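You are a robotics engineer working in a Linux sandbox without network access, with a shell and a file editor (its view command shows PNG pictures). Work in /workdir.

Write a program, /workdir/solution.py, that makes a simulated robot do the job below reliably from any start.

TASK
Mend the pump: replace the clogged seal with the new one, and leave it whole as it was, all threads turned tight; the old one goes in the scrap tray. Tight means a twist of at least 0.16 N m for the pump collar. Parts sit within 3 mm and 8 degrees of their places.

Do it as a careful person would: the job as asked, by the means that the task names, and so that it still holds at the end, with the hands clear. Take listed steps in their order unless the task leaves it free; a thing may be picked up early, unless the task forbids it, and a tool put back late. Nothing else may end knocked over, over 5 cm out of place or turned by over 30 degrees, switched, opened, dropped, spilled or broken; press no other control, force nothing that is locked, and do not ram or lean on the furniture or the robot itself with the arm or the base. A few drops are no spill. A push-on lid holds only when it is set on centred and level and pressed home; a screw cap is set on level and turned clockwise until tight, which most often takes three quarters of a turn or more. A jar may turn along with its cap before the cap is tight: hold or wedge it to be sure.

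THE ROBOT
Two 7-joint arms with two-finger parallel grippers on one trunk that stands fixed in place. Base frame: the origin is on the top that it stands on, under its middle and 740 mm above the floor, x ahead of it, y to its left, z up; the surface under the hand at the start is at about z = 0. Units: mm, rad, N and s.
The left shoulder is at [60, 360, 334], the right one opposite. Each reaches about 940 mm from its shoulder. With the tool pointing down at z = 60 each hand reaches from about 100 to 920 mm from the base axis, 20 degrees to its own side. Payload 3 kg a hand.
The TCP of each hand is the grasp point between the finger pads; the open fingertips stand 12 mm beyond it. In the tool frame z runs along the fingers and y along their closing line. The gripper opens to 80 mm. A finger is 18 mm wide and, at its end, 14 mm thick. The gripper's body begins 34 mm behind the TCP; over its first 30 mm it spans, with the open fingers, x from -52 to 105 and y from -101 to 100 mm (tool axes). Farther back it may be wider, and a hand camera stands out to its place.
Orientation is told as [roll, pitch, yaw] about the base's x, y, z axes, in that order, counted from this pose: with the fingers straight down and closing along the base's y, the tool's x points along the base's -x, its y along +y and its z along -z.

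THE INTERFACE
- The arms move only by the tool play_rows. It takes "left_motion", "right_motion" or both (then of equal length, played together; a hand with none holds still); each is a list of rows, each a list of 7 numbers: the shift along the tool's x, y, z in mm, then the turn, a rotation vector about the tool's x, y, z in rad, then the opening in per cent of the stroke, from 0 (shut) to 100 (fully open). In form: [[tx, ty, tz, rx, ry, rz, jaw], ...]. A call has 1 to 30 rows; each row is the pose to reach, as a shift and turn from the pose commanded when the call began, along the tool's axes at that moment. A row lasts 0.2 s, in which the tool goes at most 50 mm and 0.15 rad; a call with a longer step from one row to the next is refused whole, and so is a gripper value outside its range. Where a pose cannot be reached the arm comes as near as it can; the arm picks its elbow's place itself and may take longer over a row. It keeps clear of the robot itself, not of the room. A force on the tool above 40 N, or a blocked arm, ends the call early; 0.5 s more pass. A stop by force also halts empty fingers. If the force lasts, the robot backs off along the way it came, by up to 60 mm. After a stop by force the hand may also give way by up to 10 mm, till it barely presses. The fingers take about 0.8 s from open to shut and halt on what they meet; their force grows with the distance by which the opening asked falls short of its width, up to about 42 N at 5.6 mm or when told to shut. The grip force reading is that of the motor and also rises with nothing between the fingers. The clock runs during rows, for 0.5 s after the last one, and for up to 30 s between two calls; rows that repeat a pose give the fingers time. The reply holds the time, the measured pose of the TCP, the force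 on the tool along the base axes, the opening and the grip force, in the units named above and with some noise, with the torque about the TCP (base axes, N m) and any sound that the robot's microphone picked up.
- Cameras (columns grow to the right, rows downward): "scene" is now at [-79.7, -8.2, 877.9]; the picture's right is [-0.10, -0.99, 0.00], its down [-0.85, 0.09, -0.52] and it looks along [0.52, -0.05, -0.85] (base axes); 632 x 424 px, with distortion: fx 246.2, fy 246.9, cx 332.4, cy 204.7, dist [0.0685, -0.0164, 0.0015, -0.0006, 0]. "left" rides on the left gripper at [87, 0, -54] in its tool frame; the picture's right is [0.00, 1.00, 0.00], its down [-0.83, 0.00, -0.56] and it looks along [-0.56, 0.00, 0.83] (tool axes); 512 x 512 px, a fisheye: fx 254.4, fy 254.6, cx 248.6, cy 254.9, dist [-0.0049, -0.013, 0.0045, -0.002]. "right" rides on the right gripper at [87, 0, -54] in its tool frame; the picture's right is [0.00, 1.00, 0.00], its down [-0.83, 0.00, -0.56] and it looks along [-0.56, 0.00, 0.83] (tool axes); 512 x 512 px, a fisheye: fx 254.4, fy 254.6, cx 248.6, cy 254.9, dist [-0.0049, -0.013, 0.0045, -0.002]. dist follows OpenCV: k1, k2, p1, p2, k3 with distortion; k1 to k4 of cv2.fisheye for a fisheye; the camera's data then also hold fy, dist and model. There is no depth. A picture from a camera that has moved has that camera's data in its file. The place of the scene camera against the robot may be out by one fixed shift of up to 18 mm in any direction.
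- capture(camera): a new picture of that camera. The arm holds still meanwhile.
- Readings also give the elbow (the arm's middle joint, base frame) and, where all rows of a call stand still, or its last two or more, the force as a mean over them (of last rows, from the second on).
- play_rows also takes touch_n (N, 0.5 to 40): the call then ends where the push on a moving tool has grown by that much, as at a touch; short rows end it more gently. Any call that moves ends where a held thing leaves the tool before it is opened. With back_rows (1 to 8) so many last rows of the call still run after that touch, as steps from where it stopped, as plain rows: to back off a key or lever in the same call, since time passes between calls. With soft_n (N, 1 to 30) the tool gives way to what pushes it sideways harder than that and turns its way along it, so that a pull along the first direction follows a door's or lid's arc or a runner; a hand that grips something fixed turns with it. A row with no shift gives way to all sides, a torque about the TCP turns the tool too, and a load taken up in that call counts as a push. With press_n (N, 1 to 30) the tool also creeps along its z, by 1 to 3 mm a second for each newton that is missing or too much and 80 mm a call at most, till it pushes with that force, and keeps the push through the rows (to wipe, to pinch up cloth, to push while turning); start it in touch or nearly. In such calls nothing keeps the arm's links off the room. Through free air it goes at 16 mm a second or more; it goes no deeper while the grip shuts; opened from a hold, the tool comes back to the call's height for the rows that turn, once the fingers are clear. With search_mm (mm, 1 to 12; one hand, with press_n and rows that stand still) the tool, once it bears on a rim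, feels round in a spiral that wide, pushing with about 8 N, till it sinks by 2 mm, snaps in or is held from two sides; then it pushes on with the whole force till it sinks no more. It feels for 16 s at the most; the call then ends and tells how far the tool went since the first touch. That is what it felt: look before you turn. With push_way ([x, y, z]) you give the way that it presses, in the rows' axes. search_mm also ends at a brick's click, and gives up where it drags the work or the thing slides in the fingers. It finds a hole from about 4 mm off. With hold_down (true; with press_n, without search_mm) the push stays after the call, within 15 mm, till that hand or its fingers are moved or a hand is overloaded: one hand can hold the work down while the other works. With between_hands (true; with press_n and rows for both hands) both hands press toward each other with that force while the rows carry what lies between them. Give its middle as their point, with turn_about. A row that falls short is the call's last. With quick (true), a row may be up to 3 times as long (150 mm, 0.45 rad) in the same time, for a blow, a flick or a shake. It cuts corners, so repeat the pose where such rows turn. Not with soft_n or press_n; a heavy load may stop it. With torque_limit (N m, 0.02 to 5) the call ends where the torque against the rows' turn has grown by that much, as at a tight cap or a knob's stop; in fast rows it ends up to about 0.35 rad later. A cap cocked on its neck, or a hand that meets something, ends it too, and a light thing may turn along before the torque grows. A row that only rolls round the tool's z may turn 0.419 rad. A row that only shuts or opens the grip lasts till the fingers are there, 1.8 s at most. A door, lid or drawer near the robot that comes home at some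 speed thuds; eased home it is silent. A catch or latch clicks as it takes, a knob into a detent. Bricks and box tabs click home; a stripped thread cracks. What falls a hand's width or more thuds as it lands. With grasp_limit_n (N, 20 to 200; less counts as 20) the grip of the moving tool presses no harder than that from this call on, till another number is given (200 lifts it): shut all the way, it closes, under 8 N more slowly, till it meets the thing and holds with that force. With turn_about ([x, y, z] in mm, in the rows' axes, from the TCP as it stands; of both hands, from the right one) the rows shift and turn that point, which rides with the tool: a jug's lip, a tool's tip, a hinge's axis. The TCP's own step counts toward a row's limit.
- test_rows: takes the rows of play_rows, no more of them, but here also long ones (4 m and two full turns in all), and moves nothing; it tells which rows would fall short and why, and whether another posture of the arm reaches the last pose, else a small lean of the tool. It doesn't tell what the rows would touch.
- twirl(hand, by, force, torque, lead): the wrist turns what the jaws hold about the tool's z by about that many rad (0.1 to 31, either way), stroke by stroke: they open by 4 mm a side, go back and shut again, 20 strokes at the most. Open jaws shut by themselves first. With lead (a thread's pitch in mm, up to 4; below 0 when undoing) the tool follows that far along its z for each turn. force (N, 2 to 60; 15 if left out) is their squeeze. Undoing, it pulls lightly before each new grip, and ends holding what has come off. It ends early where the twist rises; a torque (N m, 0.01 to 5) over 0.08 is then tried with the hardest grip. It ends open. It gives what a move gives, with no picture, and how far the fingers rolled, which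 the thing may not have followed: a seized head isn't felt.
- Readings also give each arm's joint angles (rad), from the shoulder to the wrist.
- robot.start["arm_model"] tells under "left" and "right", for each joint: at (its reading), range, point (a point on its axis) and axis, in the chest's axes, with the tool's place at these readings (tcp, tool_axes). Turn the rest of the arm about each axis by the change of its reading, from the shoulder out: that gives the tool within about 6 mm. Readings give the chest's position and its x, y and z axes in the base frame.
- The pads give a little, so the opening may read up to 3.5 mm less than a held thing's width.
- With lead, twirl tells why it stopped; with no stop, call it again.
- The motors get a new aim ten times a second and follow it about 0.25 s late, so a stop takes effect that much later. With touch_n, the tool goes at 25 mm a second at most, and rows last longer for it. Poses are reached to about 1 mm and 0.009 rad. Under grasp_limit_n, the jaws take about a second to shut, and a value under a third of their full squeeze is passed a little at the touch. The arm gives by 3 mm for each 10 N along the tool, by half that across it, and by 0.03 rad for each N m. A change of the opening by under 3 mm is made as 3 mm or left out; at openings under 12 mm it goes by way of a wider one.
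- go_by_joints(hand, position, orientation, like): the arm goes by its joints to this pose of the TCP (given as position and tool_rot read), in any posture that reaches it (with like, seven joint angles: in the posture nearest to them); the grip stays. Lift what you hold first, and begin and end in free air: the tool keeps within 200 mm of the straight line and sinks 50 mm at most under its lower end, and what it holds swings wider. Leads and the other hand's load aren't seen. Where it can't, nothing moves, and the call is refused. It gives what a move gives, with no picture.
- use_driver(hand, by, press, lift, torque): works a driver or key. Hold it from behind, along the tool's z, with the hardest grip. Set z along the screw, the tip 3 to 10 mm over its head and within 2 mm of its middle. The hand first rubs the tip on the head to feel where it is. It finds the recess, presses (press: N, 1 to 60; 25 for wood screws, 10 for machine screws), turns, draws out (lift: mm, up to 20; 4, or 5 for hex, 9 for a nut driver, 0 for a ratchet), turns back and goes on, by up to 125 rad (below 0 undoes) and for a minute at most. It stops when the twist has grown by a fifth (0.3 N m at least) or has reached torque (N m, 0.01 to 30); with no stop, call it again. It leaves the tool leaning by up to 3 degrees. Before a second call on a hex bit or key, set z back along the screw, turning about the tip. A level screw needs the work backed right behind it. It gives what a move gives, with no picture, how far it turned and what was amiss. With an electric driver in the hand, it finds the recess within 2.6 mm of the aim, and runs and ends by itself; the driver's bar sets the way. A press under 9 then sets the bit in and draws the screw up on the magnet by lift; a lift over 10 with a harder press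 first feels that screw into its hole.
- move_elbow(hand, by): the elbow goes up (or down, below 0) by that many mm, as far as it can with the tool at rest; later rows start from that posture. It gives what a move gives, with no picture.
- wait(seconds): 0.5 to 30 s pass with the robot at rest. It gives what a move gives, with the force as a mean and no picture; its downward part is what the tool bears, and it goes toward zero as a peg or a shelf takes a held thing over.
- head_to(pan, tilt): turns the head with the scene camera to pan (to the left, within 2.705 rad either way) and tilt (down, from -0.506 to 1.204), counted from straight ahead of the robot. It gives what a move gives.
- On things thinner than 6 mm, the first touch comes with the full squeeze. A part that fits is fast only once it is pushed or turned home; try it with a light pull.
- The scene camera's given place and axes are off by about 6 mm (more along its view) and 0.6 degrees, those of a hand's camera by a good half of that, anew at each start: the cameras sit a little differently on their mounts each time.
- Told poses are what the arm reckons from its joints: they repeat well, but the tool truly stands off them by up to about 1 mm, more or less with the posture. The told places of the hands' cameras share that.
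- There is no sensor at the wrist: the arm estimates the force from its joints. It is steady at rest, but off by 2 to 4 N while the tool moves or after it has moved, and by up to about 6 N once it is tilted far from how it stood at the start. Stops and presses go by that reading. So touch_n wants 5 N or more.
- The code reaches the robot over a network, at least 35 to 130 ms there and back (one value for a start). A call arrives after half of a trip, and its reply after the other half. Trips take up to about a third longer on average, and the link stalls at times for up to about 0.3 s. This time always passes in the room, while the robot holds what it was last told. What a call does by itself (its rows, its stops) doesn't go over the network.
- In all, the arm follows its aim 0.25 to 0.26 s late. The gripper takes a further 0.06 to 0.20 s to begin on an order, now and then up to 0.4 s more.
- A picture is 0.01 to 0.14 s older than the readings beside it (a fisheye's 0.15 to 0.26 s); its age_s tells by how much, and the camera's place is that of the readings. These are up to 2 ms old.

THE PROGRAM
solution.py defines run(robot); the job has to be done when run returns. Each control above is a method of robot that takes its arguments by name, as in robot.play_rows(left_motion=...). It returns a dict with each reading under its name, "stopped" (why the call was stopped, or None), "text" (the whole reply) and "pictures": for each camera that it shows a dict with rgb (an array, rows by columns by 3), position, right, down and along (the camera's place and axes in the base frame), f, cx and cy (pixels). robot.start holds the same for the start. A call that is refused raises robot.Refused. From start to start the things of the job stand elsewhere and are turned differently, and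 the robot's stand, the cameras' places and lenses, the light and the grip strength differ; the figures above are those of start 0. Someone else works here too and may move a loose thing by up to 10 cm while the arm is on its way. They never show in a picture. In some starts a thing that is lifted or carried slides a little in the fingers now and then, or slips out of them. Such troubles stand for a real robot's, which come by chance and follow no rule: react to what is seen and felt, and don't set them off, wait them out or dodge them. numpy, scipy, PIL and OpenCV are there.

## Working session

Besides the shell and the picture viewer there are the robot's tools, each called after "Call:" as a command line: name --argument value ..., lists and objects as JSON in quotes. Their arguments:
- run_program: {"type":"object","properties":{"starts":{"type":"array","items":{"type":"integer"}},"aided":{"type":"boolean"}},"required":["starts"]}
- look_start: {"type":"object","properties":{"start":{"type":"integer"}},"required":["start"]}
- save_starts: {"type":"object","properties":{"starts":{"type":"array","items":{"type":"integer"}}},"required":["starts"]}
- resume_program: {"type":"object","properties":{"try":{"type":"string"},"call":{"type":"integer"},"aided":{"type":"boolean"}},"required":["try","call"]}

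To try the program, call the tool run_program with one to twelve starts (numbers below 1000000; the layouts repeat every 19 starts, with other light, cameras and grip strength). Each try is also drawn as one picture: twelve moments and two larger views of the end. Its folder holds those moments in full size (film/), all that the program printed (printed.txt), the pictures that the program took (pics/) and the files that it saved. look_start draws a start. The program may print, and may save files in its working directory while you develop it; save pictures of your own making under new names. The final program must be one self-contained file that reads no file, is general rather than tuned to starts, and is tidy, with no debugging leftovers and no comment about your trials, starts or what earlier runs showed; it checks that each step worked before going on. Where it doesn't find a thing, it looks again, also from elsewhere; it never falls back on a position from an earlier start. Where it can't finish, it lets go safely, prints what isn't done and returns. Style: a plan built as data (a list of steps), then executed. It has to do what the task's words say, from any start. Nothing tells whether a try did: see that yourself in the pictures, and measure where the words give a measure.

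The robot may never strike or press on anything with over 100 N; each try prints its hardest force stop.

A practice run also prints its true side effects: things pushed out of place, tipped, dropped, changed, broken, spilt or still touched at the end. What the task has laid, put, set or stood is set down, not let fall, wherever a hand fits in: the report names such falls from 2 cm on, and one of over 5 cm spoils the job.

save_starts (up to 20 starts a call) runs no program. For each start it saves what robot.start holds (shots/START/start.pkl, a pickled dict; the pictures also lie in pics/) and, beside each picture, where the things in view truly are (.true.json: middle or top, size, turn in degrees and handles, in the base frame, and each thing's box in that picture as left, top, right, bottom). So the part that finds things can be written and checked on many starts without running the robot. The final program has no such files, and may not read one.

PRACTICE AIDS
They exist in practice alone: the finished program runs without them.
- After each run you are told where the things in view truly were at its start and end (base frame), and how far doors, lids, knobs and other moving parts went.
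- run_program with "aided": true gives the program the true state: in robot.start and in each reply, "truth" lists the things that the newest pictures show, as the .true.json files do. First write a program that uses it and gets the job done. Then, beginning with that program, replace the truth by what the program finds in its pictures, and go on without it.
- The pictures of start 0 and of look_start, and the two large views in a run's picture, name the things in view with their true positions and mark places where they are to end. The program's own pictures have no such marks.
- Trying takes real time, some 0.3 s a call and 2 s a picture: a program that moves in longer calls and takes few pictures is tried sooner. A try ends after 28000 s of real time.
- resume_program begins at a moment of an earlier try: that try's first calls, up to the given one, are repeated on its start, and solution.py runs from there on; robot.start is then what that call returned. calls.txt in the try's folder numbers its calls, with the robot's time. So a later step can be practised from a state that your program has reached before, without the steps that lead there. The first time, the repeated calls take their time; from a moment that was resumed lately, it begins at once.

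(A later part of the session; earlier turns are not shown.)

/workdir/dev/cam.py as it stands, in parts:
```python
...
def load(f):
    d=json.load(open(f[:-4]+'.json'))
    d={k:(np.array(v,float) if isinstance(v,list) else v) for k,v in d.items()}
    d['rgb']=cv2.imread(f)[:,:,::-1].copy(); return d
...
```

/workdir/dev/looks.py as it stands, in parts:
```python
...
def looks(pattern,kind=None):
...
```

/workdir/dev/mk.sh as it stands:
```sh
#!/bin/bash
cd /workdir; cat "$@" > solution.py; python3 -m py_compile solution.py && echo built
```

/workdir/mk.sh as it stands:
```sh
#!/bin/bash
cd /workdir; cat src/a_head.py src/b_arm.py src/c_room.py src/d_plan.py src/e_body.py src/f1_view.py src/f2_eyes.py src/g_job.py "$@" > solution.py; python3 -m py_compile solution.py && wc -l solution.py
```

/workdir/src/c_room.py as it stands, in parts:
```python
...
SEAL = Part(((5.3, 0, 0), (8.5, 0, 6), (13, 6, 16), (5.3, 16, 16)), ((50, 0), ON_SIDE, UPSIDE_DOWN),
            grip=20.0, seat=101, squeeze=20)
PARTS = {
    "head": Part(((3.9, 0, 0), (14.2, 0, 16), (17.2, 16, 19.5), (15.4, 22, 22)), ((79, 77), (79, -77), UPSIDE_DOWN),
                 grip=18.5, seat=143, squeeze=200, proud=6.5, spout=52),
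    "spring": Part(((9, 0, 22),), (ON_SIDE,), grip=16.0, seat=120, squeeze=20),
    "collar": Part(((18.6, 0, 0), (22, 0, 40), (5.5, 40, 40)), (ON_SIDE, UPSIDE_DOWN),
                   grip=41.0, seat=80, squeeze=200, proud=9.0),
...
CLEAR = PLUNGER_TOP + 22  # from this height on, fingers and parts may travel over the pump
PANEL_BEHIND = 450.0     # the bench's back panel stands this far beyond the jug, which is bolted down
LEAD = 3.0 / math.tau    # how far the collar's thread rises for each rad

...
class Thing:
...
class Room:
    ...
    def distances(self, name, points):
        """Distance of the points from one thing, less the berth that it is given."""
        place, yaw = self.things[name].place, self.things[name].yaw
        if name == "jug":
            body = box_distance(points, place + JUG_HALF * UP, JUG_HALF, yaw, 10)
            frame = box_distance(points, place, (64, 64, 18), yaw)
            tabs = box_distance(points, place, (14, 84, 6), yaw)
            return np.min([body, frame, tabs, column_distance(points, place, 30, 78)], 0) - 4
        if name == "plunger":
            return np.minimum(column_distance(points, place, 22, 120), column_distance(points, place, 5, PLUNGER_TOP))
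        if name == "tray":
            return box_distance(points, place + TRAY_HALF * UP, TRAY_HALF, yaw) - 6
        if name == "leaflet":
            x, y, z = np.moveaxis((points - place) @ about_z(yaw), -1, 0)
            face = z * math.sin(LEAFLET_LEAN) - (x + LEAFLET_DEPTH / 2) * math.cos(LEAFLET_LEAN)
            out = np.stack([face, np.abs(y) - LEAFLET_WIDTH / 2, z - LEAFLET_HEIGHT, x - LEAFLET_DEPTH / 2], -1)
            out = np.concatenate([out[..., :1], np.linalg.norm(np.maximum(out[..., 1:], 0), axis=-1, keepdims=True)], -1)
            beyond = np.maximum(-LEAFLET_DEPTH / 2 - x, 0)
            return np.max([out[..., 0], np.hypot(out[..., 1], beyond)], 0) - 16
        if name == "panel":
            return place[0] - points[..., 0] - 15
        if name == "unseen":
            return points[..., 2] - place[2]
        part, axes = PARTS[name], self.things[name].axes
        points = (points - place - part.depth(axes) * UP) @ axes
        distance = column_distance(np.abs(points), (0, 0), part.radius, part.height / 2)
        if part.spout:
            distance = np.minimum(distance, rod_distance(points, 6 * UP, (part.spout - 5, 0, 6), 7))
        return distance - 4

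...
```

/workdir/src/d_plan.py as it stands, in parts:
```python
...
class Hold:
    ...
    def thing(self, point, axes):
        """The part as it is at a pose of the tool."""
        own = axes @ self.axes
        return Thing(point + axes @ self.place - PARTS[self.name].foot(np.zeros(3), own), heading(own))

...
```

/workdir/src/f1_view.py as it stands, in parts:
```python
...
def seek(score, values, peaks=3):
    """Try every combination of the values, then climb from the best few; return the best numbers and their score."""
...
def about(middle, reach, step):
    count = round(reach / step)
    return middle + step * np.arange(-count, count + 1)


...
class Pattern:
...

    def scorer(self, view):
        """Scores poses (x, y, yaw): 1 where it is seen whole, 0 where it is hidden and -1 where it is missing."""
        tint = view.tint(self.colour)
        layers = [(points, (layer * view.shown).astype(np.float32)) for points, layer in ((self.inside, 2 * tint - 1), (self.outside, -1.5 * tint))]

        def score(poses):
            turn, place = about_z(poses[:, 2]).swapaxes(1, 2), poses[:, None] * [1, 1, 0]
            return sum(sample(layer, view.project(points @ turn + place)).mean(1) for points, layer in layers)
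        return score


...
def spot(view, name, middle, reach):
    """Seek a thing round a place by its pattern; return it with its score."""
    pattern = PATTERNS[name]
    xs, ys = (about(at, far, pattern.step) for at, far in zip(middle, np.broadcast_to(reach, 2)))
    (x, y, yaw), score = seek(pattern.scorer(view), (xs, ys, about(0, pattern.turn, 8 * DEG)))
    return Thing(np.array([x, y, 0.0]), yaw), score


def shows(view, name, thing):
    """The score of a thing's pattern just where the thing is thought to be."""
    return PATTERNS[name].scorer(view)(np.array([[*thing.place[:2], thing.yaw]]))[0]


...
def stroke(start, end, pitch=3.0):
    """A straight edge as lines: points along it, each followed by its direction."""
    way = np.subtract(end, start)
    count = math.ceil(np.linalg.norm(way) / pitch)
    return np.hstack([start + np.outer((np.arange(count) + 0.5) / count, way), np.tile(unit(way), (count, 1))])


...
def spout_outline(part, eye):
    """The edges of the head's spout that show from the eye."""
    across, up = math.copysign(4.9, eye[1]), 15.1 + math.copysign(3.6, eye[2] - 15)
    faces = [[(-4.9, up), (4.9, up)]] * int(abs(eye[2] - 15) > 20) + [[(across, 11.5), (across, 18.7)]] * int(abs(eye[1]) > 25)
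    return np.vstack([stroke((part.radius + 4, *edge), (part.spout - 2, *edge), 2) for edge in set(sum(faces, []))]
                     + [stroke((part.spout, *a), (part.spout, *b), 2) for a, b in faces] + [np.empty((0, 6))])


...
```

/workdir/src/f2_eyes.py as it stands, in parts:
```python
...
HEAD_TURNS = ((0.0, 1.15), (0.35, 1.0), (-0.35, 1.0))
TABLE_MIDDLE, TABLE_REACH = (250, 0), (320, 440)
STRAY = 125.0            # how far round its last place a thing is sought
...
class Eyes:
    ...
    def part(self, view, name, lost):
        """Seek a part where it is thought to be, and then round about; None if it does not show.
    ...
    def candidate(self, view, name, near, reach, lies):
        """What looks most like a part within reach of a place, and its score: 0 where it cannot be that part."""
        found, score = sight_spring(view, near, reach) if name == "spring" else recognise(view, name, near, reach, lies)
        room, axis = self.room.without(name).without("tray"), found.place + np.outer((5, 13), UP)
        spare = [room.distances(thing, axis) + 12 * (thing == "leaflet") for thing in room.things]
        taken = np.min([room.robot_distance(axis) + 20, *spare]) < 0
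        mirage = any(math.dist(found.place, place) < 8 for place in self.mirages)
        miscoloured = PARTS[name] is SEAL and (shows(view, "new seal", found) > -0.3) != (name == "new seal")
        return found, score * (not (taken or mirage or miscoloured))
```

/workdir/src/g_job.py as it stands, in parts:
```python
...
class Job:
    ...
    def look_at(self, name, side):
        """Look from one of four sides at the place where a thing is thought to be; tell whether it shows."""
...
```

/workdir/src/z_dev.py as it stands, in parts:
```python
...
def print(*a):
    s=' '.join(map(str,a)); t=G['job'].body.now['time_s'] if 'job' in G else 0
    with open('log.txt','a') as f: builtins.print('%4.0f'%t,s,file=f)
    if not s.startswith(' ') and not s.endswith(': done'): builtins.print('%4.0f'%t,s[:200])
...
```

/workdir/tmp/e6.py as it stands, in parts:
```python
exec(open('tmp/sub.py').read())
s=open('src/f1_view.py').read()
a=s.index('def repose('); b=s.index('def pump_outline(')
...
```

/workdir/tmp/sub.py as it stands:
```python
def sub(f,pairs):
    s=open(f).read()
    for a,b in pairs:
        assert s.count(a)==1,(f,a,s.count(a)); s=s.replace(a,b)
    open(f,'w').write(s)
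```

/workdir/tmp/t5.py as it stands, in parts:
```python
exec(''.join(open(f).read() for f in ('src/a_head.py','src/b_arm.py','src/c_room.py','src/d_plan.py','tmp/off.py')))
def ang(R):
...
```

```bash
cd /workdir; cat src/g_job.py
```

```text
# ------------------------------------------------------------------ the job

PROBES = ((0, 0), (2, 0), (-2, 0), (0, 2), (0, -2))    # tried in turn where a part misses the plunger
SOCKET_SPARE = 1.5       # a head that rests higher than this stands on the plunger's tip, beside its socket
EMPTY = 11.0             # fingers that close farther than this hold no part
TWIST = 0.45             # N m; well over what counts as tight, as the reading is rough


class Job:
    """The skills that the plan is made of. Each can be begun again after trouble."""

    def __init__(self, robot):
        self.room = Room({"unseen": Thing((LEAFLET_HEIGHT + 15) * UP), "panel": Thing(np.array([490.0, 0, 0]))})
        self.planner = Planner(robot.start, self.room)
        self.body = Body(robot, self.planner)
        self.eyes = Eyes(self.body, self.room)
        self.things, self.hold = self.room.things, None
        self.lost = {"jug"}    # the things whose places are a guess

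    # looking round

    def survey(self):
        body = self.body
        for hand in HANDS:
            body.rise_to(hand, 400, pace=35)
        body.rest(*sorted(HANDS, key=lambda hand: -abs(body.pose(hand)[0][1])))
        for hand in HANDS:
            self.eyes.calibrate(hand)
        self.eyes.survey()
        del self.things["unseen"]
        jug = self.things["jug"]
        self.things["plunger"] = Thing(jug.place, None)    # its yaw will be the way that the spout pointed
        for name in ("old seal", "collar", "spring", "head"):
            self.things[name] = Thing(jug.place + PARTS[name].seat * UP, jug.yaw + math.pi)

    def find_pump(self):
        """Look at the pump from close by, and put right what the scene camera made of all places."""
        self.search("jug")
        self.eyes.correct(self.things["jug"].place - self.eyes.afar["jug"].place)
        self.things["panel"] = Thing(self.things["jug"].place + [PANEL_BEHIND, 0, 0])

    def glance(self):
        moved = self.eyes.glance()
        if moved:
            raise Trouble(f"the {moved[0]} has been moved")

    def see(self, hand, name):
        """Look at a thing with a hand's camera and enter where it is; tell whether it shows."""
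        view = self.eyes.close_view(hand, self.hold)
        if name == "jug" or self.things[name].site == "pump":
            return self.see_pump(view)
        found = self.eyes.tray(view) if name == "tray" else self.eyes.part(view, name, name in self.lost)
        if found:
            if name == "tray" or math.dist(found.place, self.things[name].place) < 45:    # else it wants a closer look
                self.lost.discard(name)
            self.things[name] = found
        return bool(found)

    def see_pump(self, view):
        axis = self.eyes.pump(view, 30 if "jug" in self.lost else 5)
        if axis is None:
            return False
        self.lost.discard("jug")
        for name, thing in self.things.items():
            if name in ("jug", "plunger") or thing.site == "pump":
                thing.place = axis + thing.place[2] * UP
                if name == "head":
                    thing.yaw = sight(view, name, thing, 0).yaw
        return True

    def look_at(self, name, side):
        """Look from one of four sides at the place where a thing is thought to be; tell whether it shows."""
        body = self.body
        place = self.things[name].place + PLUNGER_TOP * UP * (name == "jug")
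        stations = self.planner.lookouts(place, {hand: body.balls(hand) for hand in HANDS})
        if not stations:
            return False
        station = stations[side % len(stations)]
        body.rest(other(station.hand))
        body.approach(station)
        return self.see(station.hand, name)

    def search(self, name):
        """Look for a thing from all sides; a part may have rolled away, so it is also sought where the table has changed."""
        for side in range(4):
            guesses = []
            if name in PARTS:
                self.body.rest(*HANDS)
                guesses = [Thing(place) for place in self.eyes.changes(name)]
            self.eyes.glance()
            last = self.things[name]
            for guess in guesses + [last]:
                self.things[name] = guess
                if self.look_at(name, side) and (name not in self.lost or self.look_at(name, side)):
                    return
            self.things[name] = last
        self.eyes.mirages.clear()
        raise Trouble(f"the {name} is nowhere to be seen")

    def confirm(self, hand, name):
        """See a thing from where the hand is; only the pump, which is bolted down, may be hidden."""
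        if not self.see(hand, name) and self.things[name].site != "pump":
            self.lost.add(name)
            raise Trouble(f"the {name} is not where it was")

    # holding

    def come_over(self, station, name):
        """Bring the open fingers round a part, by sight; the station moves with what is seen."""
        body, hand = self.body, station.hand
        body.rest(other(hand))
        self.glance()
        body.jaws(hand, PARTS[name].opening(self.things[name].fallen))
        body.approach(station)
        self.close_in(station, name)

    def close_in(self, station, name):
        body, hand = self.body, station.hand
        for _ in range(3):
            before = replace(self.things[name])
            self.confirm(hand, name)
            thing = self.things[name]
            shift, turn = math.dist(thing.place, before.place), wrap(thing.yaw - before.yaw) * bool(PARTS[name].spout or thing.on_side)
            if shift > 15 or abs(turn) > 15 * DEG or thing.lie != before.lie:
                raise Trouble(f"the {name} has been moved")
            turn = about_z(turn * thing.fallen)
            station.point, station.axes = thing.place + turn @ (station.point - before.place), turn @ station.axes
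            body.approach(station)
            if shift < 4:
                break
        if body.lower(hand, station.point[2]) > station.point[2] + 2.5:
            raise Trouble(f"the fingers met something over the {name}")

    def close_on(self, hand, name):
        part, thing, body = PARTS[name], self.things[name], self.body
        body.jaws(hand, 0, grasp_limit_n=part.squeeze)
        width = body.width(hand)
        if not any(-4.5 < width - expected < 3 for expected in part.widths(thing.fallen)):
            body.jaws(hand, part.opening(thing.fallen))
            if width < EMPTY:
                self.eyes.mirages.append(thing.place)
            if width < EMPTY or thing.site != "pump":
                self.things[name] = Thing(self.room.floor(thing.place))
                self.lost.add(name)
            raise Trouble(f"the fingers closed to {width:.0f} mm on the {name}")

    def take_up(self, hand, name):
        """From here on the part counts as being in the hand."""
        self.hold = Hold.of(name, self.things.pop(name), hand, *self.body.pose(hand))
        self.body.load[hand] = self.hold.balls()
        self.eyes.afar.pop(name, None)
        self.lost.discard(name)

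    def held_thing(self):
        return self.hold.thing(*self.body.pose(self.hold.hand))

    def let_go(self):
        """Open the fingers; from here on the part counts as resting on what is under it."""
        hold, part, thing, axis = self.hold, PARTS[self.hold.name], self.held_thing(), self.things["jug"].place
        on_plunger = math.dist(thing.place[:2], axis[:2]) < 8
        thing.place = axis + (part.seat + part.proud) * UP if on_plunger else self.room.floor(thing.place)
        self.things[hold.name] = thing
        self.hold, self.body.load[hold.hand] = None, np.empty((0, 4))
        self.body.jaws(hold.hand, part.opening(hold.fallen, spare=12))

    def slipped(self):
        return self.body.width(self.hold.hand) < min(PARTS[self.hold.name].widths(self.hold.fallen)) - 5

    def check_hold(self):
        hold = self.hold
        if hold and self.slipped():
            self.lost.add(hold.name)
            self.let_go()
            raise Trouble(f"the {hold.name} slipped out of the fingers")

    def lift_out(self):
        """Lift the held part clear of the plunger or the table."""
        thing = self.held_thing()
        rise = max(CLEAR - thing.place[2], 10) if thing.site == "pump" else HOVER - 5
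        self.body.slide(self.hold.hand, rise * UP, pace=6)
        self.check_hold()

    # taking and putting

    def bring(self, name, goal):
        """Bring a part to the table, the tray or the pump; if need be, it is righted or taken anew on the way."""
        for _ in range(6):
            if self.hold is None:
                if name in self.lost and self.things[name].site != "pump":
                    self.search(name)
                if name not in self.lost and self.things[name].site == goal:
                    return
                self.pick(name, goal)
            self.put(goal)
        raise Trouble(f"the {name} does not get to the {goal}")

    def pick(self, name, goal):
        """Take a part in a grasp from which it can go to its goal, or else to a better place on the table."""
        postures = {hand: self.body.joints(hand) for hand in HANDS}
        grasp = self.planner.transfer(name, goal, postures) or self.planner.transfer(name, "table", postures)
        if grasp is None:
            self.lost.add(name)
            raise Trouble(f"no hand gets at the {name}")
        self.come_over(grasp, name)
        self.close_on(grasp.hand, name)
        self.take_up(grasp.hand, name)
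        self.lift_out()

    def carry(self, goal):
        """Take the held part over its goal, or else over a place on the table; return the station, and which it is."""
        hold, body = self.hold, self.body
        self.check_hold()
        if goal in self.lost:
            self.search(goal)
        body.rest(other(hold.hand))
        self.eyes.glance()
        for goal in (goal, goal, "table"):
            station = self.planner.set_down(hold, goal, body.joints(hold.hand))
            if station:
                body.approach(station)
                self.check_hold()
                return station, goal
        raise Trouble(f"there is no place for the {hold.name}")

    def put(self, goal):
        body, hand, name, fallen = self.body, self.hold.hand, self.hold.name, self.hold.fallen
        station, goal = self.carry(goal)
        if goal != "pump":
            self.set_down(station, goal)
        elif not self.fit(station):
            self.put("table")
            return
        self.let_go()
        if goal == "pump" and name == "head":
            self.things[name].place[2] = PARTS[name].seat
        body.rise_to(hand, max(station.point[2] + HOVER, (CLEAR + 12) * (goal == "pump")))
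        if goal == "table" and fallen:
            self.lost.add(name)
        elif goal != "tray":
            self.confirm(hand, name)

    def set_down(self, station, goal):
        """Lower the held part until the table or the tray bears it."""
        if goal == "tray":
            before = self.things["tray"].place
            self.confirm(station.hand, "tray")
            shift = self.things["tray"].place - before
            if np.linalg.norm(shift) > 15:
                raise Trouble("the tray has been moved")
            station.point = station.point + shift
            self.body.approach(station)
        reached = self.body.lower(station.hand, station.point[2], overrun=6)
        self.check_hold()
        if reached > station.point[2] + PARTS[self.hold.name].overlap + 2:
            raise Trouble(f"something is in the way of the {self.hold.name}")

    def fit(self, station):
        """Thread the held part over the plunger, down to where it rests; tell whether it got there."""
        body, hand, part = self.body, station.hand, PARTS[self.hold.name]
        start, rests = PLUNGER_TOP + 12, part.seat + part.proud
        body.slide(hand, (start - self.held_thing().place[2]) * UP)
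        self.see(hand, "jug")
        point = self.things["jug"].place - station.axes @ self.hold.place
        for probe in PROBES:
            body.approach(station, point + about_z(heading(station.axes)) @ [*probe, start])
            reached = body.lower(hand, point[2] + rests, overrun=3) - point[2]
            self.check_hold()
            if reached < rests + (SOCKET_SPARE if part.spout else part.overlap):
                if not part.spout or self.press_home(hand):
                    return True
                break
            body.rise_to(hand, point[2] + start, pace=6)
        self.lift_out()
        return False

    def press_home(self, hand):
        """Press the head down; tell whether it snapped on."""
        body = self.body
        body.heard = ""
        for _ in range(12):
            body.slide(hand, -2 * UP, pace=1, stay=2)
            if "snap" in body.heard or body.lift_force(hand) > 33:
                break
        body.slide(hand, 0.3 * max(body.lift_force(hand) - 3, 0) * UP, pace=2, stay=1)
        return "snap" in body.heard

    # the head and the collar

    def pull_head(self):
        """One hand pulls the head off the plunger, while the other holds the jug down."""
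        if self.hold or "head" in self.lost:
            return
        body, pair = self.body, self.planner.pulls()
        if pair is None:
            raise Trouble("the hands find no room to pull the head off")
        puller, holder = pair
        hand, helper, jug = puller.hand, holder.hand, self.things["jug"].place
        body.rest(helper, hand)
        self.glance()
        body.jaws(helper, 0)
        body.approach(holder)
        body.jaws(hand, PARTS["head"].opening())
        body.approach(puller)
        self.close_in(puller, "head")
        self.close_on(hand, "head")
        if self.things["plunger"].yaw is None:
            self.things["plunger"].yaw = self.things["head"].yaw
        self.take_up(hand, "head")
        off = False
        try:
            body.slide(hand, PLUNGER_PLAY * UP, pace=3, touch_n=7)
            shoulder = holder.point + self.things["jug"].place - jug
            body.slide(helper, shoulder + 14 * UP - body.pose(helper)[0], pace=8, touch_n=8)
            body.lower(helper, shoulder[2] - 3, overrun=12)
            off = any(self.tug(hand, helper, push) for push in (22, 30) if not self.slipped())
            if off:
                body.slide(hand, 8 * UP, pace=3, touch_n=7)
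            body.slide(helper, 20 * UP, pace=6)
            body.slide(helper, 20 * UP - 40 * holder.axes[:, 2])
        finally:
            if not off:
                if not self.slipped():
                    body.lower(hand, puller.point[2])
                self.let_go()
                self.things["head"].place[2] = PARTS["head"].seat
        if not off:
            raise Trouble("the head does not come off")

    def tug(self, hand, helper, push):
        """Pull upward, no harder than the jug is held down; tell whether the head popped off."""
        body = self.body
        body.play(helper, np.zeros((8, 3)), press_n=push, hold_down=True, push_way=(-body.pose(helper)[1][2]).tolist())
        body.heard = ""
        for _ in range(10):
            body.slide(hand, 2.5 * UP, pace=1.25, stay=2)
            if "pop" in body.heard or body.lift_force(hand) < -push - 5 or self.slipped():
                break
        return "pop" in body.heard

    def over_collar(self):
        """Bring the fingers round the collar, where a hand can turn it far; return that station."""
        stations = [station for station in map(self.planner.strokes, HANDS) if station and station.sweep > 0.6]
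        if not stations:
            raise Trouble("no hand can turn the collar")
        station = min(stations, key=lambda station: station.cost)
        station.point = self.things["collar"].place + PARTS["collar"].grip * UP
        self.come_over(station, "collar")
        return station

    def unscrew(self):
        """Turn the collar anticlockwise, stroke by stroke, until it follows a light pull."""
        if self.hold:
            return
        body, part, station = self.body, PARTS["collar"], self.over_collar()
        hand, collar, top = station.hand, self.things["collar"], part.seat + part.proud
        for _ in range(math.ceil(5 * math.tau / station.sweep)):
            self.close_on(hand, "collar")
            angle, _ = body.spin(hand, station.sweep, min(station.sweep * LEAD, top + 1 - collar.place[2]))
            collar.place[2] = min(collar.place[2] + angle * LEAD, top + 1)
            if collar.place[2] > top - 1:
                height = body.pose(hand)[0][2]
                if body.slide(hand, 7 * UP, pace=1, stay=2, touch_n=6) and body.lift_force(hand) > -5:
                    collar.place[2] = body.pose(hand)[0][2] - part.grip
                    self.take_up(hand, "collar")
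                    self.lift_out()
                    return
                body.slide(hand, (height - body.pose(hand)[0][2]) * UP, pace=2)
            body.jaws(hand, part.opening(spare=10))
            body.spin(hand, -angle, pace=0.4)
        raise Trouble("the collar does not come off")

    def tighten(self):
        """Turn the collar clockwise until it has stood the twist three times running, at the foot of its thread."""
        self.bring("collar", "pump")
        body, part, station = self.body, PARTS["collar"], self.over_collar()
        hand, collar, angle, stalls = station.hand, self.things["collar"], -station.sweep, 0
        body.slide(hand, -UP)
        for stroke in range(6 + math.ceil(4 * math.tau / station.sweep)):
            body.spin(hand, -angle, pace=0.4)
            self.close_on(hand, "collar")
            if stroke == 0:
                body.slide(hand, -1.5 * UP)
            sweep, pace = (0.5, 0.02) if stalls else (station.sweep, 0.14)
            sink = np.clip(body.pose(hand)[0][2] - part.seat - part.grip + 1, 0, sweep * LEAD)
            angle, free = body.spin(hand, -sweep, -sink, pace, torque_limit=TWIST)
            collar.place[2] = max(collar.place[2] + angle * LEAD, part.seat)
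            body.jaws(hand, part.opening(spare=10))
            stalls = 0 if free else stalls + 1
            if stalls == 3:
                break
        body.rise_to(hand, CLEAR + 16)
        if stalls < 3:
            raise Trouble("the collar does not get tight")
        if collar.place[2] > part.seat + 2:
            self.unscrew()
            self.put("table")
            raise Trouble("the collar jammed on its thread")
        collar.place[2] = part.seat

    # the end

    def check_spout(self):
        """The head may have turned in the fingers; if so, pull it off and press it on anew."""
        def askew():
            return abs(wrap(self.things["head"].yaw - self.things["plunger"].yaw)) > 4.5 * DEG

        self.bring("head", "pump")
        if askew():
            self.search("jug")
        if askew():
            self.pull_head()
            raise Trouble("the spout did not point as before")

    def clear_hands(self):
        self.eyes.glance()
        self.body.rest(*HANDS)

    def back_off(self):
        """After trouble, open the fingers that carry nothing and go back up into free air."""
        with suppress(Trouble):
            self.check_hold()
        for hand in HANDS:
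            with suppress(Trouble):
                carrying = self.hold and self.hold.hand == hand
                if not carrying and self.body.opening[hand] < self.body.width(hand) - 5:
                    self.body.jaws(hand, min(self.body.width(hand) + 12, 80))
                self.body.rise_to(hand, self.body.perch[hand], pace=6)

    def give_up(self):
        """Set down what is held, on the table or else on what is under it, and take the hands clear."""
        if self.hold:
            with suppress(Trouble):
                self.put("table")
        if self.hold:
            with suppress(Trouble):
                self.body.lower(self.hold.hand, PARTS[self.hold.name].grip)
            self.let_go()
        self.back_off()
        with suppress(Trouble):
            self.clear_hands()


PLAN = [
    ("look over the table", Job.survey),
    ("find the pump", Job.find_pump),
    ("pull the head off", Job.pull_head),
    ("set the head aside", Job.bring, "head", "table"),
    ("set the spring aside", Job.bring, "spring", "table"),
    ("unscrew the collar", Job.unscrew),
    ("set the collar aside", Job.bring, "collar", "table"),
    ("put the clogged seal in the scrap tray", Job.bring, "old seal", "tray"),
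    ("fit the new seal", Job.bring, "new seal", "pump"),
    ("set the collar on", Job.bring, "collar", "pump"),
    ("turn the collar tight", Job.tighten),
    ("put the spring back", Job.bring, "spring", "pump"),
    ("press the head on", Job.bring, "head", "pump"),
    ("check the spout", Job.check_spout),
    ("take the hands clear", Job.clear_hands),
]
ATTEMPTS = 6


def carry_out(job, title, skill, *arguments):
    """Do one step of the plan, beginning it anew after trouble; tell whether it got done."""
    for _ in range(ATTEMPTS):
        try:
            skill(job, *arguments)
            print(f"{title}: done")
            return True
        except (Trouble, job.body.robot.Refused) as trouble:
            print(f"{title}: {trouble}")
            job.back_off()
    return False


def run(robot):
    job = Job(robot)
    for index, step in enumerate(PLAN):
        if not carry_out(job, *step):
            job.give_up()
            print("Not done:", "; ".join(title for title, *_ in PLAN[index:]))
            return
    print("The pump is mended.")
```

```bash
cd /workdir; cat tmp/sub.py; cat dev/ev3.py; cat dev/sum.sh; cat tmp/j1.py; cat src/z_res.py; ls runs | tail -30
```

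```text
def sub(f,pairs):
    s=open(f).read()
    for a,b in pairs:
        assert s.count(a)==1,(f,a,s.count(a)); s=s.replace(a,b)
    open(f,'w').write(s)
exec(open('/workdir/dev/core.py').read()); exec(open('/workdir/src/f2_eyes.py').read())
np.set_printoptions(suppress=True,linewidth=200,precision=2)
import time
class FakeBody:
    def __init__(s,l): s.l=l
    def picture(s,c): return load(s.l['file'])
    def pose(s,h): return pose_of(s.l['now'],h)
    def width(s,h): return s.l['now'][h+'_gripper_width']
def setup(l):
    room=Room({n:Thing(np.array(v[:3]),v[3],(ON_SIDE if v[4:5]==[True] else tuple(v[4]) if v[4:5] and v[4] else UPRIGHT)) for n,v in l['things'].items()}); e=Eyes(FakeBody(l),room)
    e.mounts={k:[np.array(x) for x in m] for k,m in l['mounts'].items()}
    from types import SimpleNamespace as NS; h=l["hold"] and NS(name=l["hold"][0],hand=l["hold"][1],place=np.array(l["hold"][2]),axes=np.array(l["hold"][3]))
    return e,e.close_view(l['cam'],h)
#!/bin/bash
for d in /workdir/runs/$1*; do echo "== $(basename $d) $(tail -1 $d/log.txt | cut -c1-60)"; grep -v "The pump is mended" $d/printed.txt | cut -c1-170; grep -E "REFUSED|pressed False|Traceback|fell short|out of reach" $d/log.txt | cut -c1-170 | head -8; done
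import os,sys
exec(open('/workdir/dev/ev3.py').read())
S=pickle.load(open('shots/0/start.pkl','rb')); rng=np.random.default_rng(int(sys.argv[1]))
runs=sorted(glob.glob('runs/032*'))
def settle(name,hold,end):
    t=hold.thing(end.point,end.axes); own=end.axes@hold.axes; tilt=math.acos(np.clip(own[2,2],-1,1))/DEG
    place=t.place*[1,1,0]
    if tilt<35 or name=='spring' and tilt>145: return Thing(place,heading(own))
    if tilt>150: return Thing(place,heading(own)-math.pi/2,UPSIDE_DOWN)
    yaw=heading(own[:,2:])
    if name=='head': return Thing(place,yaw,(79,77 if (about_z(-yaw)@own)[1,0]>0 else -77))
    return Thing(place,yaw,(50,0) if tilt<70 else ON_SIDE)
for k in range(int(sys.argv[2])):
    d=runs[rng.integers(len(runs))]; L=json.load(open(d+'/looks.json')); name=rng.choice(['head','spring','collar','new seal'])
    ls=[l for l in L if name in l['things'] and l['things'][name][2]<2 and 'plunger' in l['things'] and not l['hold']]; l=ls[rng.integers(len(ls))]
    room=Room({n:Thing(np.array(v[:3]),v[3]) for n,v in l['things'].items()}); P=Planner(S,room); part=PARTS[name]
    while True:
        c=room.things[name if rng.random()<.5 else 'jug'].place; p=np.r_[c[:2]+rng.normal(0,75,2),0]
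        r=room.without(name); p=r.floor(p)
        if p[2]==0 and min([r.distances(t,p+10*UP) for t in r.things]+[r.robot_distance(p+10*UP)])>part.radius: break
    room.things[name]=Thing(p,rng.uniform(0,6.28),part.lies[rng.integers(len(part.lies))])
    out='%s %-8s %s %s jug %.0f:'%(d[-3:],name,room.things[name].lie,p[:2].round(),room.distances('jug',p+10*UP)); t0=time.time()
    for step in range(5):
        th=room.things[name]
        if not th.fallen: break
        g=P.transfer(name,'pump',{h:REST for h in HANDS}) or P.transfer(name,'table',{h:REST for h in HANDS})
        if g is None: out+=' NONE'; break
        h=Hold.of(name,th,g.hand,g.point,g.axes); del room.things[name]; e=P.set_down(h,'table',g.path[-1]) or P.set_down(h,'table',g.path[-1])
        if e is None: out+=' NOEND'; break
        room.things[name]=settle(name,h,e)
        out+=' [%s p%.0f>%.0f z%.0f/%.0f %s]'%(g.hand[0],math.asin(-g.axes[2,0])/DEG,math.asin(-e.axes[2,0])/DEG,g.point[2],e.point[2],room.things[name].lie[0])
    print(out,'%.0fs'%(time.time()-t0),flush=True)

def restore(robot, TRY, N):
    """state of look N (1-based) of a try"""
    import pickle
    L=json.load(open('/workdir/runs/%s/looks.json'%TRY))[N-1]
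    print('start keys',[k for k in robot.start if not k.startswith(('left_','right_'))])
    if 'arm_model' not in robot.start:
        s=pickle.load(open('/workdir/shots/0/start.pkl','rb'))
        for k in ('arm_model','chest position'): robot.start.setdefault(k,s[k])
    job=Job(robot); job.things.clear(); job.lost=set()
    for n,t in L['things'].items(): job.things[n]=Thing(np.array(t[:3]),t[3],tuple(t[4]))
    job.eyes.mounts={k:tuple(np.array(x) for x in m) for k,m in L['mounts'].items()}
    if L['hold']:
        n,h,p,a,r,f=L['hold']; job.hold=Hold(n,h,np.array(p),np.array(a),np.array(r),f); job.body.load[h]=job.hold.balls(); job.body.opening[h]=0
    return job
def tr(job,name,cam='scene'):
    r=job.body.call('capture',camera=cam)
    for t in r['truth']:
        if t['name']==NAMES[name]: return {k:v for k,v in t.items() if k not in ('name','box','size')}
032_start315
033_start320
033_start321
033_start322
033_start323
033_start324
033_start325
033_start326
033_start327
033_start328
033_start329
033_start330
033_start331
034_start340
034_start341
034_start342
034_start343
035_start344
035_start345
035_start346
035_start347
035_start348
035_start349
035_start350
035_start351
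035_start352
035_start353
035_start354
035_start355
036_start349
```

```bash
cd /workdir; cp -r src tmp/src_ctx9; ./mk.sh; for s in 344 345 346 347 348 349 350 351 352 353 354 355; do echo "== $s"; grep -v "^ *[0-9]* *\(   \|  station\)" runs/035_start$s/log.txt | grep -v "^ *[0-9]*    " | grep -v ": done" | cut -c1-150 | head -12; done
```

```text
1894 solution.py
== 344
 128 TOSSED spring [211.1 125.3  72. ]
 620 put the spring back: no hand gets at the spring
 739 put the spring back: no hand gets at the spring
 978 put the spring back: no hand gets at the spring
1154 put the spring back: the spring is nowhere to be seen
1394 put the spring back: the spring is not where it was
1512 put the spring back: the spring is not where it was
1520 Not done: put the spring back; press the head on; check the spout; take the hands clear
== 345
 304 TOSSED old seal [196.7 120.3  72. ]
 325 put the clogged seal in the scrap tray: no hand gets at the old seal
 347 put the clogged seal in the scrap tray: no hand gets at the old seal
 368 put the clogged seal in the scrap tray: no hand gets at the old seal
 391 put the clogged seal in the scrap tray: no hand gets at the old seal
 414 put the clogged seal in the scrap tray: no hand gets at the old seal
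 434 put the clogged seal in the scrap tray: no hand gets at the old seal
 446 Not done: put the clogged seal in the scrap tray; fit the new seal; set the collar on; turn the collar tight; put the spring back; press the head
== 346
 170 TOSSED spring [ 93.1 175.5  72. ]
 465 fit the new seal: no hand gets at the new seal
 522 fit the new seal: the new seal is not where it was
 589 fit the new seal: the new seal is not where it was
 898 fit the new seal: the new seal is nowhere to be seen
 956 fit the new seal: the new seal has been moved
1259 fit the new seal: the new seal is not where it was
1270 Not done: fit the new seal; set the collar on; turn the collar tight; put the spring back; press the head on; check the spout; take the hands cle
== 347
 228 TOSSED collar [200.2 198.3  72. ]
 328 set the collar on: the collar is not where it was
 637 press the head on: the head has been moved
 689 The pump is mended.
== 348
 302 TOSSED collar [140.2 156.7  72. ]
 443 set the collar on: no hand gets at the collar
 468 set the collar on: no hand gets at the collar
 491 set the collar on: no hand gets at the collar
 513 set the collar on: no hand gets at the collar
 537 set the collar on: no hand gets at the collar
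 560 set the collar on: no hand gets at the collar
 570 Not done: set the collar on; turn the collar tight; put the spring back; press the head on; check the spout; take the hands clear
== 349
 274 TOSSED collar [119.9  75.8  72. ]
 507 set the collar on: the fingers closed to 25 mm on the collar
 635 set the collar on: the collar is not where it was
 641 set the collar on: the left arm was stopped on its way: stopped (left hand): the force on the tool passed its limit at 40 N (the readings are fro
 642 set the collar on: the left arm was stopped on its way: stopped (left hand): the force on the tool passed its limit at 50 N (the readings are fro
 644 set the collar on: the left arm was stopped on its way: stopped (left hand): the force on the tool passed its limit at 40 N (the readings are fro
 850 set the collar on: the collar is not where it was
 859 Not done: set the collar on; turn the collar tight; put the spring back; press the head on; check the spout; take the hands clear
== 350
  94 TOSSED head [160.   60.7  72. ]
 359 set the head aside: no hand gets at the head
 475 set the head aside: no hand gets at the head
 599 set the head aside: no hand gets at the head
== 351
 156 TOSSED spring [145.  109.1  72. ]
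 483 put the spring back: no hand gets at the spring
 506 put the spring back: no hand gets at the spring
 530 put the spring back: no hand gets at the spring
 555 put the spring back: no hand gets at the spring
 580 put the spring back: no hand gets at the spring
 606 put the spring back: no hand gets at the spring
 617 Not done: put the spring back; press the head on; check the spout; take the hands clear
== 352
 295 TOSSED old seal [140.2 -56.2  72. ]
 383 fit the new seal: the new seal slipped out of the fingers
 720 The pump is mended.
== 353
 222 TOSSED collar [107.5 108.2  72. ]
 576 press the head on: the head has been moved
 622 The pump is mended.
== 354
 132 TOSSED spring [209.8  56.7  72. ]
 320 set the spring aside: the spring is nowhere to be seen
 515 set the spring aside: the spring is nowhere to be seen
 718 set the spring aside: the spring is nowhere to be seen
 906 set the spring aside: the spring is nowhere to be seen
1102 set the spring aside: the spring is nowhere to be seen
1306 set the spring aside: the spring is nowhere to be seen
1314 Not done: set the spring aside; unscrew the collar; set the collar aside; put the clogged seal in the scrap tray; fit the new seal; set the colla
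== 355
 156 TOSSED spring [196.3 166.8  72. ]
 468 put the spring back: no hand gets at the spring
 494 put the spring back: no hand gets at the spring
 523 put the spring back: no hand gets at the spring
 551 put the spring back: no hand gets at the spring
 579 put the spring back: no hand gets at the spring
 607 put the spring back: no hand gets at the spring
 618 Not done: put the spring back; press the head on; check the spout; take the hands clear
```

```bash
cd /workdir; for s in 344 345 346 347 348 349 350 351 352 353 354 355; do echo "== $s $(grep TOSSED runs/035_start$s/log.txt)"; grep "changes" runs/035_start$s/log.txt | head -1 | cut -c1-170; python3 - <<E
import json
L=json.load(open('runs/035_start$s/looks.json'))
l=[l for l in L if 'plunger' in l['things']][-1]
print({n:[round(x) for x in v[:2]]+[round(v[3]*57.3) if v[3] is not None else None] for n,v in l['things'].items() if n in ('jug','leaflet','tray')})
E
done
```

```text
== 344  128 TOSSED spring [211.1 125.3  72. ]
 135    changes [208.5 217.1   0. ] [ 87.2 106.    0. ] true [214. 129.  70.] 0
{'leaflet': [432, 25, 5], 'tray': [205, -139, -82], 'jug': [169, 99, 1]}
== 345  304 TOSSED old seal [196.7 120.3  72. ]
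 314    changes [217.5  61.1   0. ] [105.2   0.3   0. ] [140.6  61.4   0. ] true [224.  59.   0.] 0
{'jug': [170, 150, -4], 'leaflet': [356, 83, -4], 'tray': [165, -141, -1]}
== 346  170 TOSSED spring [ 93.1 175.5  72. ]
 185    changes [105.4 271.    0. ] [ 230.3 -144.4    0. ] [-11.9 138.3   0. ] true [105. 274.  -2.] 90
{'leaflet': [277, 238, -3], 'jug': [70, 149, 1], 'tray': [103, -169, -89]}
== 347  228 TOSSED collar [200.2 198.3  72. ]
 238    changes [209.  294.7   0. ] [263.2 271.6   0. ] true [205. 291.   0.] 180
{'leaflet': [441, 142, -17], 'tray': [136, -142, -18], 'jug': [169, 150, -5]}
== 348  302 TOSSED collar [140.2 156.7  72. ]
 311    changes [72.3 37.9  0. ] [ 32.7 192.9   0. ] [ 250.4 -268.     0. ] true [67. 22. -8.] 90
{'leaflet': [317, 182, -4], 'jug': [119, 200, 0], 'tray': [149, -122, 93]}
== 349  274 TOSSED collar [119.9  75.8  72. ]
 283    changes [135.3 -31.9   0. ] [ 393.4 -309.5    0. ] [26.2 91.9  0. ] true [135. -30.   0.] 180
{'leaflet': [328, 48, -4], 'tray': [84, -123, 78], 'jug': [119, 100, -4]}
== 350   94 TOSSED head [160.   60.7  72. ]
 107    changes [84.4 43.5  0. ] [ 89.5 165.9   0. ] [ 15.3 165.5   0. ] true [-584.  354. -754.] 79
{'leaflet': [484, -51, 2], 'tray': [206, -272, 90], 'jug': [170, 50, 2]}
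== 351  156 TOSSED spring [145.  109.1  72. ]
 162    changes [258.6 209.4   0. ] [36.8 94.1  0. ] [ 348.5 -170.     0. ] true [262. 206.  -2.] 90
{'leaflet': [384, 142, 6], 'jug': [119, 99, -1], 'tray': [199, -57, -75]}
== 352  295 TOSSED old seal [140.2 -56.2  72. ]
 301    changes [ -7.1 -91.2   0. ] [272.8  84.4   0. ] [237.3 121.4   0. ] true [ -8. -88.   0.] 180
{'jug': [168, -51, 3], 'leaflet': [447, -114, -14], 'tray': [231, -219, -102]}
== 353  222 TOSSED collar [107.5 108.2  72. ]
 232    changes [-24.2 183.5   0. ] [238.8 232.1   0. ] [ 38.6 104.9   0. ] true [-23. 180.   0.] 0
{'tray': [183, -117, 14], 'jug': [120, 100, -3], 'leaflet': [433, 83, 1]}
== 354  132 TOSSED spring [209.8  56.7  72. ]
 140    changes [ 93.3 281.9   0. ] [ 374.8 -159.4    0. ] [ 414.  -164.6    0. ] true [ 93. 278.  -3.] 90
{'tray': [239, -176, -97], 'jug': [170, 49, 0], 'leaflet': [387, 156, -10]}
== 355  156 TOSSED spring [196.3 166.8  72. ]
 165    changes [238.7 232.7   0. ] [397.6 -70.3   0. ] [ 87.5 137.3   0. ] true [241. 229.  -3.] 90
{'jug': [169, 150, 0], 'leaflet': [382, 233, -2], 'tray': [163, -145, -24]}
```

```bash
cd /workdir; python3 - <<'E'
exec(open('tmp/sub.py').read())
sub('src/f1_view.py',[
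('''    faces = [[(-4.9, up), (4.9, up)]] * int(abs(eye[2] - 15) > 20) + [[(across, 11.5), (across, 18.7)]] * int(abs(eye[1]) > 25)
    return np.vstack([stroke((part.radius + 4, *edge), (part.spout - 2, *edge), 2) for edge in set(sum(faces, []))]
                     + [stroke((part.spout, *a), (part.spout, *b), 2) for a, b in faces] + [np.empty((0, 6))])
''','''    faces = [[(across, 11.5), (across, 18.7)]] if abs(eye[1]) > 25 else []
    if abs(eye[2] - 15) > 20 or not faces:
        faces.append([(-4.9, up), (4.9, up)])
    return np.vstack([stroke((part.radius + 4, *edge), (part.spout - 2, *edge), 2) for edge in set(sum(faces, []))]
                     + [stroke((part.spout, *a), (part.spout, *b), 2) for a, b in faces])
'''),
('''    def scorer(self, view):
        """Scores poses (x, y, yaw): 1 where it is seen whole, 0 where it is hidden and -1 where it is missing."""''',
'''    def scorer(self, view, height):
        """Scores poses (x, y, yaw) at a height: 1 where it is seen whole, 0 where it is hidden and -1 where it is missing."""'''),
('''poses[:, None] * [1, 1, 0]
''','''poses[:, None] * [1, 1, 0] + height * UP
'''),
('''    xs, ys = (about(at, far, pattern.step) for at, far in zip(middle, np.broadcast_to(reach, 2)))
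    (x, y, yaw), score = seek(pattern.scorer(view), (xs, ys, about(0, pattern.turn, 8 * DEG)))
    return Thing(np.array([x, y, 0.0]), yaw), score
''','''    xs, ys = (about(at, far, pattern.step) for at, far in zip(middle[:2], np.broadcast_to(reach, 2)))
    (x, y, yaw), score = seek(pattern.scorer(view, middle[2]), (xs, ys, about(0, pattern.turn, 8 * DEG)))
    return Thing(np.array([x, y, middle[2]], float), yaw), score
'''),
('''PATTERNS[name].scorer(view)(np''','''PATTERNS[name].scorer(view, thing.place[2])(np'''),
])
sub('src/f2_eyes.py',[
('(250, 0), (320, 440)','(250, 0, 0), (320, 440)'),
('''        miscoloured = PARTS[name] is SEAL and (shows(view, "new seal", found) > -0.3) != (name == "new seal")
''','''        blue = shows(view, "new seal", found)
        miscoloured = name == "new seal" and blue < 0.05 or name == "old seal" and blue > -0.3
'''),
])
sub('src/c_room.py',[
('''PANEL_BEHIND = 450.0     # the bench's back panel stands this far beyond the jug, which is bolted down
''','''CORNER = (450, 790, 0)   # where the bench's back panel meets the wall, from the jug, which is bolted down
'''),
('''        if name == "panel":
            return place[0] - points[..., 0] - 15
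''','''        if name == "corner":
            return (place - points)[..., :2].min(-1) - 15
'''),
])
sub('src/g_job.py',[
('"panel": Thing(np.array([490.0, 0, 0]))','"corner": Thing(np.array([490.0, 700, 0]))'),
('''self.things["panel"] = Thing(self.things["jug"].place + [PANEL_BEHIND, 0, 0])''','''self.things["corner"] = Thing(self.things["jug"].place + CORNER)'''),
('''            for guess in guesses + [last]:
                self.things[name] = guess
                if self.look_at(name, side) and (name not in self.lost or self.look_at(name, side)):
                    return
''','''            for guess in [last] + guesses:
                self.things[name] = guess
                if self.look_at(name, side) and (name not in self.lost or self.look_at(name, side)) and name not in self.lost:
                    return
'''),
])
E
grep -n "panel" src/*.py dev/core.py dev/ev3.py | head; cat dev/core.py | head -40; cut -c1-200 runs/035_start346/log.txt | grep -v "glance.*[0-9]$" | awk '($1>=165 && $1<=470)' | head -80
```

```text
src/c_room.py:72:CORNER = (450, 790, 0)   # where the bench's back panel meets the wall, from the jug, which is bolted down
import sys; sys.path.insert(0,'/workdir/dev')
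for _f in ('a_head','b_arm','c_room','d_plan','e_body','f1_view'): exec(open('/workdir/src/%s.py'%_f).read())
from looks import looks
from cam import load
import glob,json,pickle
NAMES={'head':'pump head','spring':'pump spring','collar':'pump collar','old seal':'clogged seal','new seal':'new seal'}
def pose_of(now,h): return np.array(now[h+'_position'],float),Rotation.from_euler('xyz',now[h+'_tool_rot']).as_matrix()*[-1,1,-1]
def zoom(view,centre,half,scale,pts=None,gamma=0.6,col=(0,0,255)):
    u,v=centre; im=cv2.getRectSubPix(view.rgb,(2*half[0],2*half[1]),(float(u),float(v)))
    im=np.clip(255*(im/np.percentile(im,99.5))**gamma,0,255).astype(np.uint8)[:,:,::-1]
    im=cv2.resize(im,None,fx=scale,fy=scale,interpolation=cv2.INTER_CUBIC)
    if pts is not None:
        for p in (pts.reshape(-1,2)-[u,v]+half)*scale-0.5-0*scale:
            if np.abs(p).max()<5000: cv2.circle(im,(int(round(p[0])),int(round(p[1]))),1,col,-1)
    return im
 168    | play_rows right hand out of reach, approached as far as the arm can: row 5 (row 5: the arm would meet the other arm; short by 3.0 mm and 0.0 rad)
 168    | play_rows heard: thud
 170 TOSSED spring [ 93.1 175.5  72. ]
 170 toss spring: done
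 185    changes [105.4 271.    0. ] [ 230.3 -144.4    0. ] [-11.9 138.3   0. ] true [105. 274.  -2.] 90
 186   station right [105.4 201.  120. ] [-90.   0.   0.]
 196    see #14 right spring False [105.4 271.    0. ] shift [0. 0. 0.] err [ 0.4 -3.   2. ] TILT 90  [0.0, 0.0, 0.0, 0.0] 
 208   station left [ 230.3 -144.4  120. ] [15.  0.  0.]
 218    see #15 left spring False [ 230.3 -144.4    0. ] shift [0. 0. 0.] err [ 125.3 -418.4    2. ] TILT 90  [0.0, 0.0, 0.0, 0.0] 
 218   station left [-11.9 138.3 120. ] [-135.  -15.    0.]
 230    see #16 left spring True [110.3 266.1   0. ] shift [122.3 127.8   0. ] err [ 5.3 -7.9  2. ] TILT 90 LIE (90, 0) yaw -50  [0.0, 0.47, 0.47, 0.0] 
 243   station right [110.3 196.1 120. ] [-105.    0.    0.]
 258    see #17 right spring False [110.3 266.1   0. ] shift [0. 0. 0.] err [ 5.3 -7.9  2. ] TILT 90 LIE (90, 0) yaw -50  [0.0, 0.0, 0.0, 0.0] 
 258   station right [ 93.1 175.5 192. ] [-60.   0.   0.]
 272    see #18 right spring False [ 93.1 175.5  72. ] shift [0. 0. 0.] err [-11.9 -98.5  74. ] TILT 90  [0.0, 0.23, 0.23, 0.23] 
 286    changes [105.2 270.8   0. ] [ 230.  -142.7    0. ] [269.9 -86.4   0. ] true [105. 274.  -2.] 90
 288   station right [105.2 200.8 190. ] [-45.   0.   0.]
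 296    see #21 right spring True [105.6 274.9   0. ] shift [0.5 4.  0. ] err [0.6 0.9 2. ] TILT 90 LIE (90, 0) yaw 0  [0.32, 0.32, 0.32, 0.0] 
 296 set the spring aside: done
 300   station right [ 69.7 150.  121. ] [-115.    0.    0.]
 305    see #23 right collar True [ 70.4 149.5   0. ] shift [ 0.7 -0.5  0. ] err [ 0.4 -0.5  0. ] yaw -100.5 [0.66] 
 311    lower right to 121.0: -0.6 [-0.8, -0.4, 0.9]
 316    spin 1.75 of 1.75 True [ 70.4 149.7 121.4] [0.05, -0.13, 0.02] [-0.8, 0.4, 0.7] z 80.0
 324    spin 1.75 of 1.75 True [ 70.6 149.6 122.5] [-0.38, -0.2, -0.34] [-1.6, 1.5, 0.8] z 80.8
 331    spin 1.75 of 1.75 True [ 70.6 149.6 123. ] [0.08, -0.04, -0.09] [-0.8, -1.0, -0.3] z 81.7
 338    spin 1.76 of 1.75 True [ 70.5 149.4 123.7] [-0.17, -0.24, -0.21] [-1.6, 0.4, 0.0] z 82.5
 346    spin 1.75 of 1.75 True [ 70.7 149.4 124.6] [-0.18, 0.06, -0.26] [0.2, 0.2, 0.5] z 83.3
 353    spin 1.76 of 1.75 True [ 70.8 149.5 125.4] [0.07, -0.06, -0.15] [0.0, -0.6, -0.2] z 84.2
 361    spin 1.75 of 1.75 True [ 70.5 149.3 126.7] [-0.02, -0.09, -0.18] [0.4, -0.3, 0.7] z 85.0
 368    spin 1.75 of 1.75 True [ 70.6 149.3 127.1] [0.05, -0.13, -0.23] [-0.8, -1.0, -0.1] z 85.9
 375    spin 1.75 of 1.75 True [ 70.6 149.6 128.2] [-0.02, 0.09, -0.25] [1.7, 0.6, 0.3] z 86.7
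 383    spin 1.75 of 1.75 True [ 70.5 149.4 129.4] [-0.05, -0.1, -0.12] [-0.9, -0.3, 0.5] z 87.5
 392    spin 1.75 of 1.75 True [ 70.3 149.  129.9] [-0.01, -0.06, -0.26] [-0.9, 0.2, 0.2] z 88.4
 398 unscrew the collar: done
 399   station right [375.  -90.2  41. ] [-37.  -0.   0.]
 416    lower right to 41.0: +0.2 [-0.7, -1.0, 0.0]
 420    see #25 right collar True [375.2 -90.4   0. ] shift [ 0.3 -0.2  0. ] err [ 0.2 -0.4  0. ]  [0.92] 
 420 set the collar aside: done
 425   station right [ 70.4 149.5 121. ] [-49.   0.   0.]
 435    see #27 right old seal True [ 70.  149.4   0. ] shift [-0.4 -0.1  0. ] err [-1.   0.4  0. ] yaw -100.5 [0.6] 
 441    lower right to 121.0: -0.3 [-0.6, -0.5, 0.4]
 443    width 24.6
 447   station right [ 100.6 -170.1   23.7] [65. -0.  0.]
 458    see #29 right tray True [ 102.5 -169.3    0. ] shift [1.8 0.5 0. ] err [2.5 0.7 0. ]  [0.77] held err [ 0.3 -0.   0.1]
 462    lower right to 23.7: -0.2 [-0.5, -0.5, 0.2]
 465 put the clogged seal in the scrap tray: done
 465 fit the new seal: no hand gets at the new seal
```

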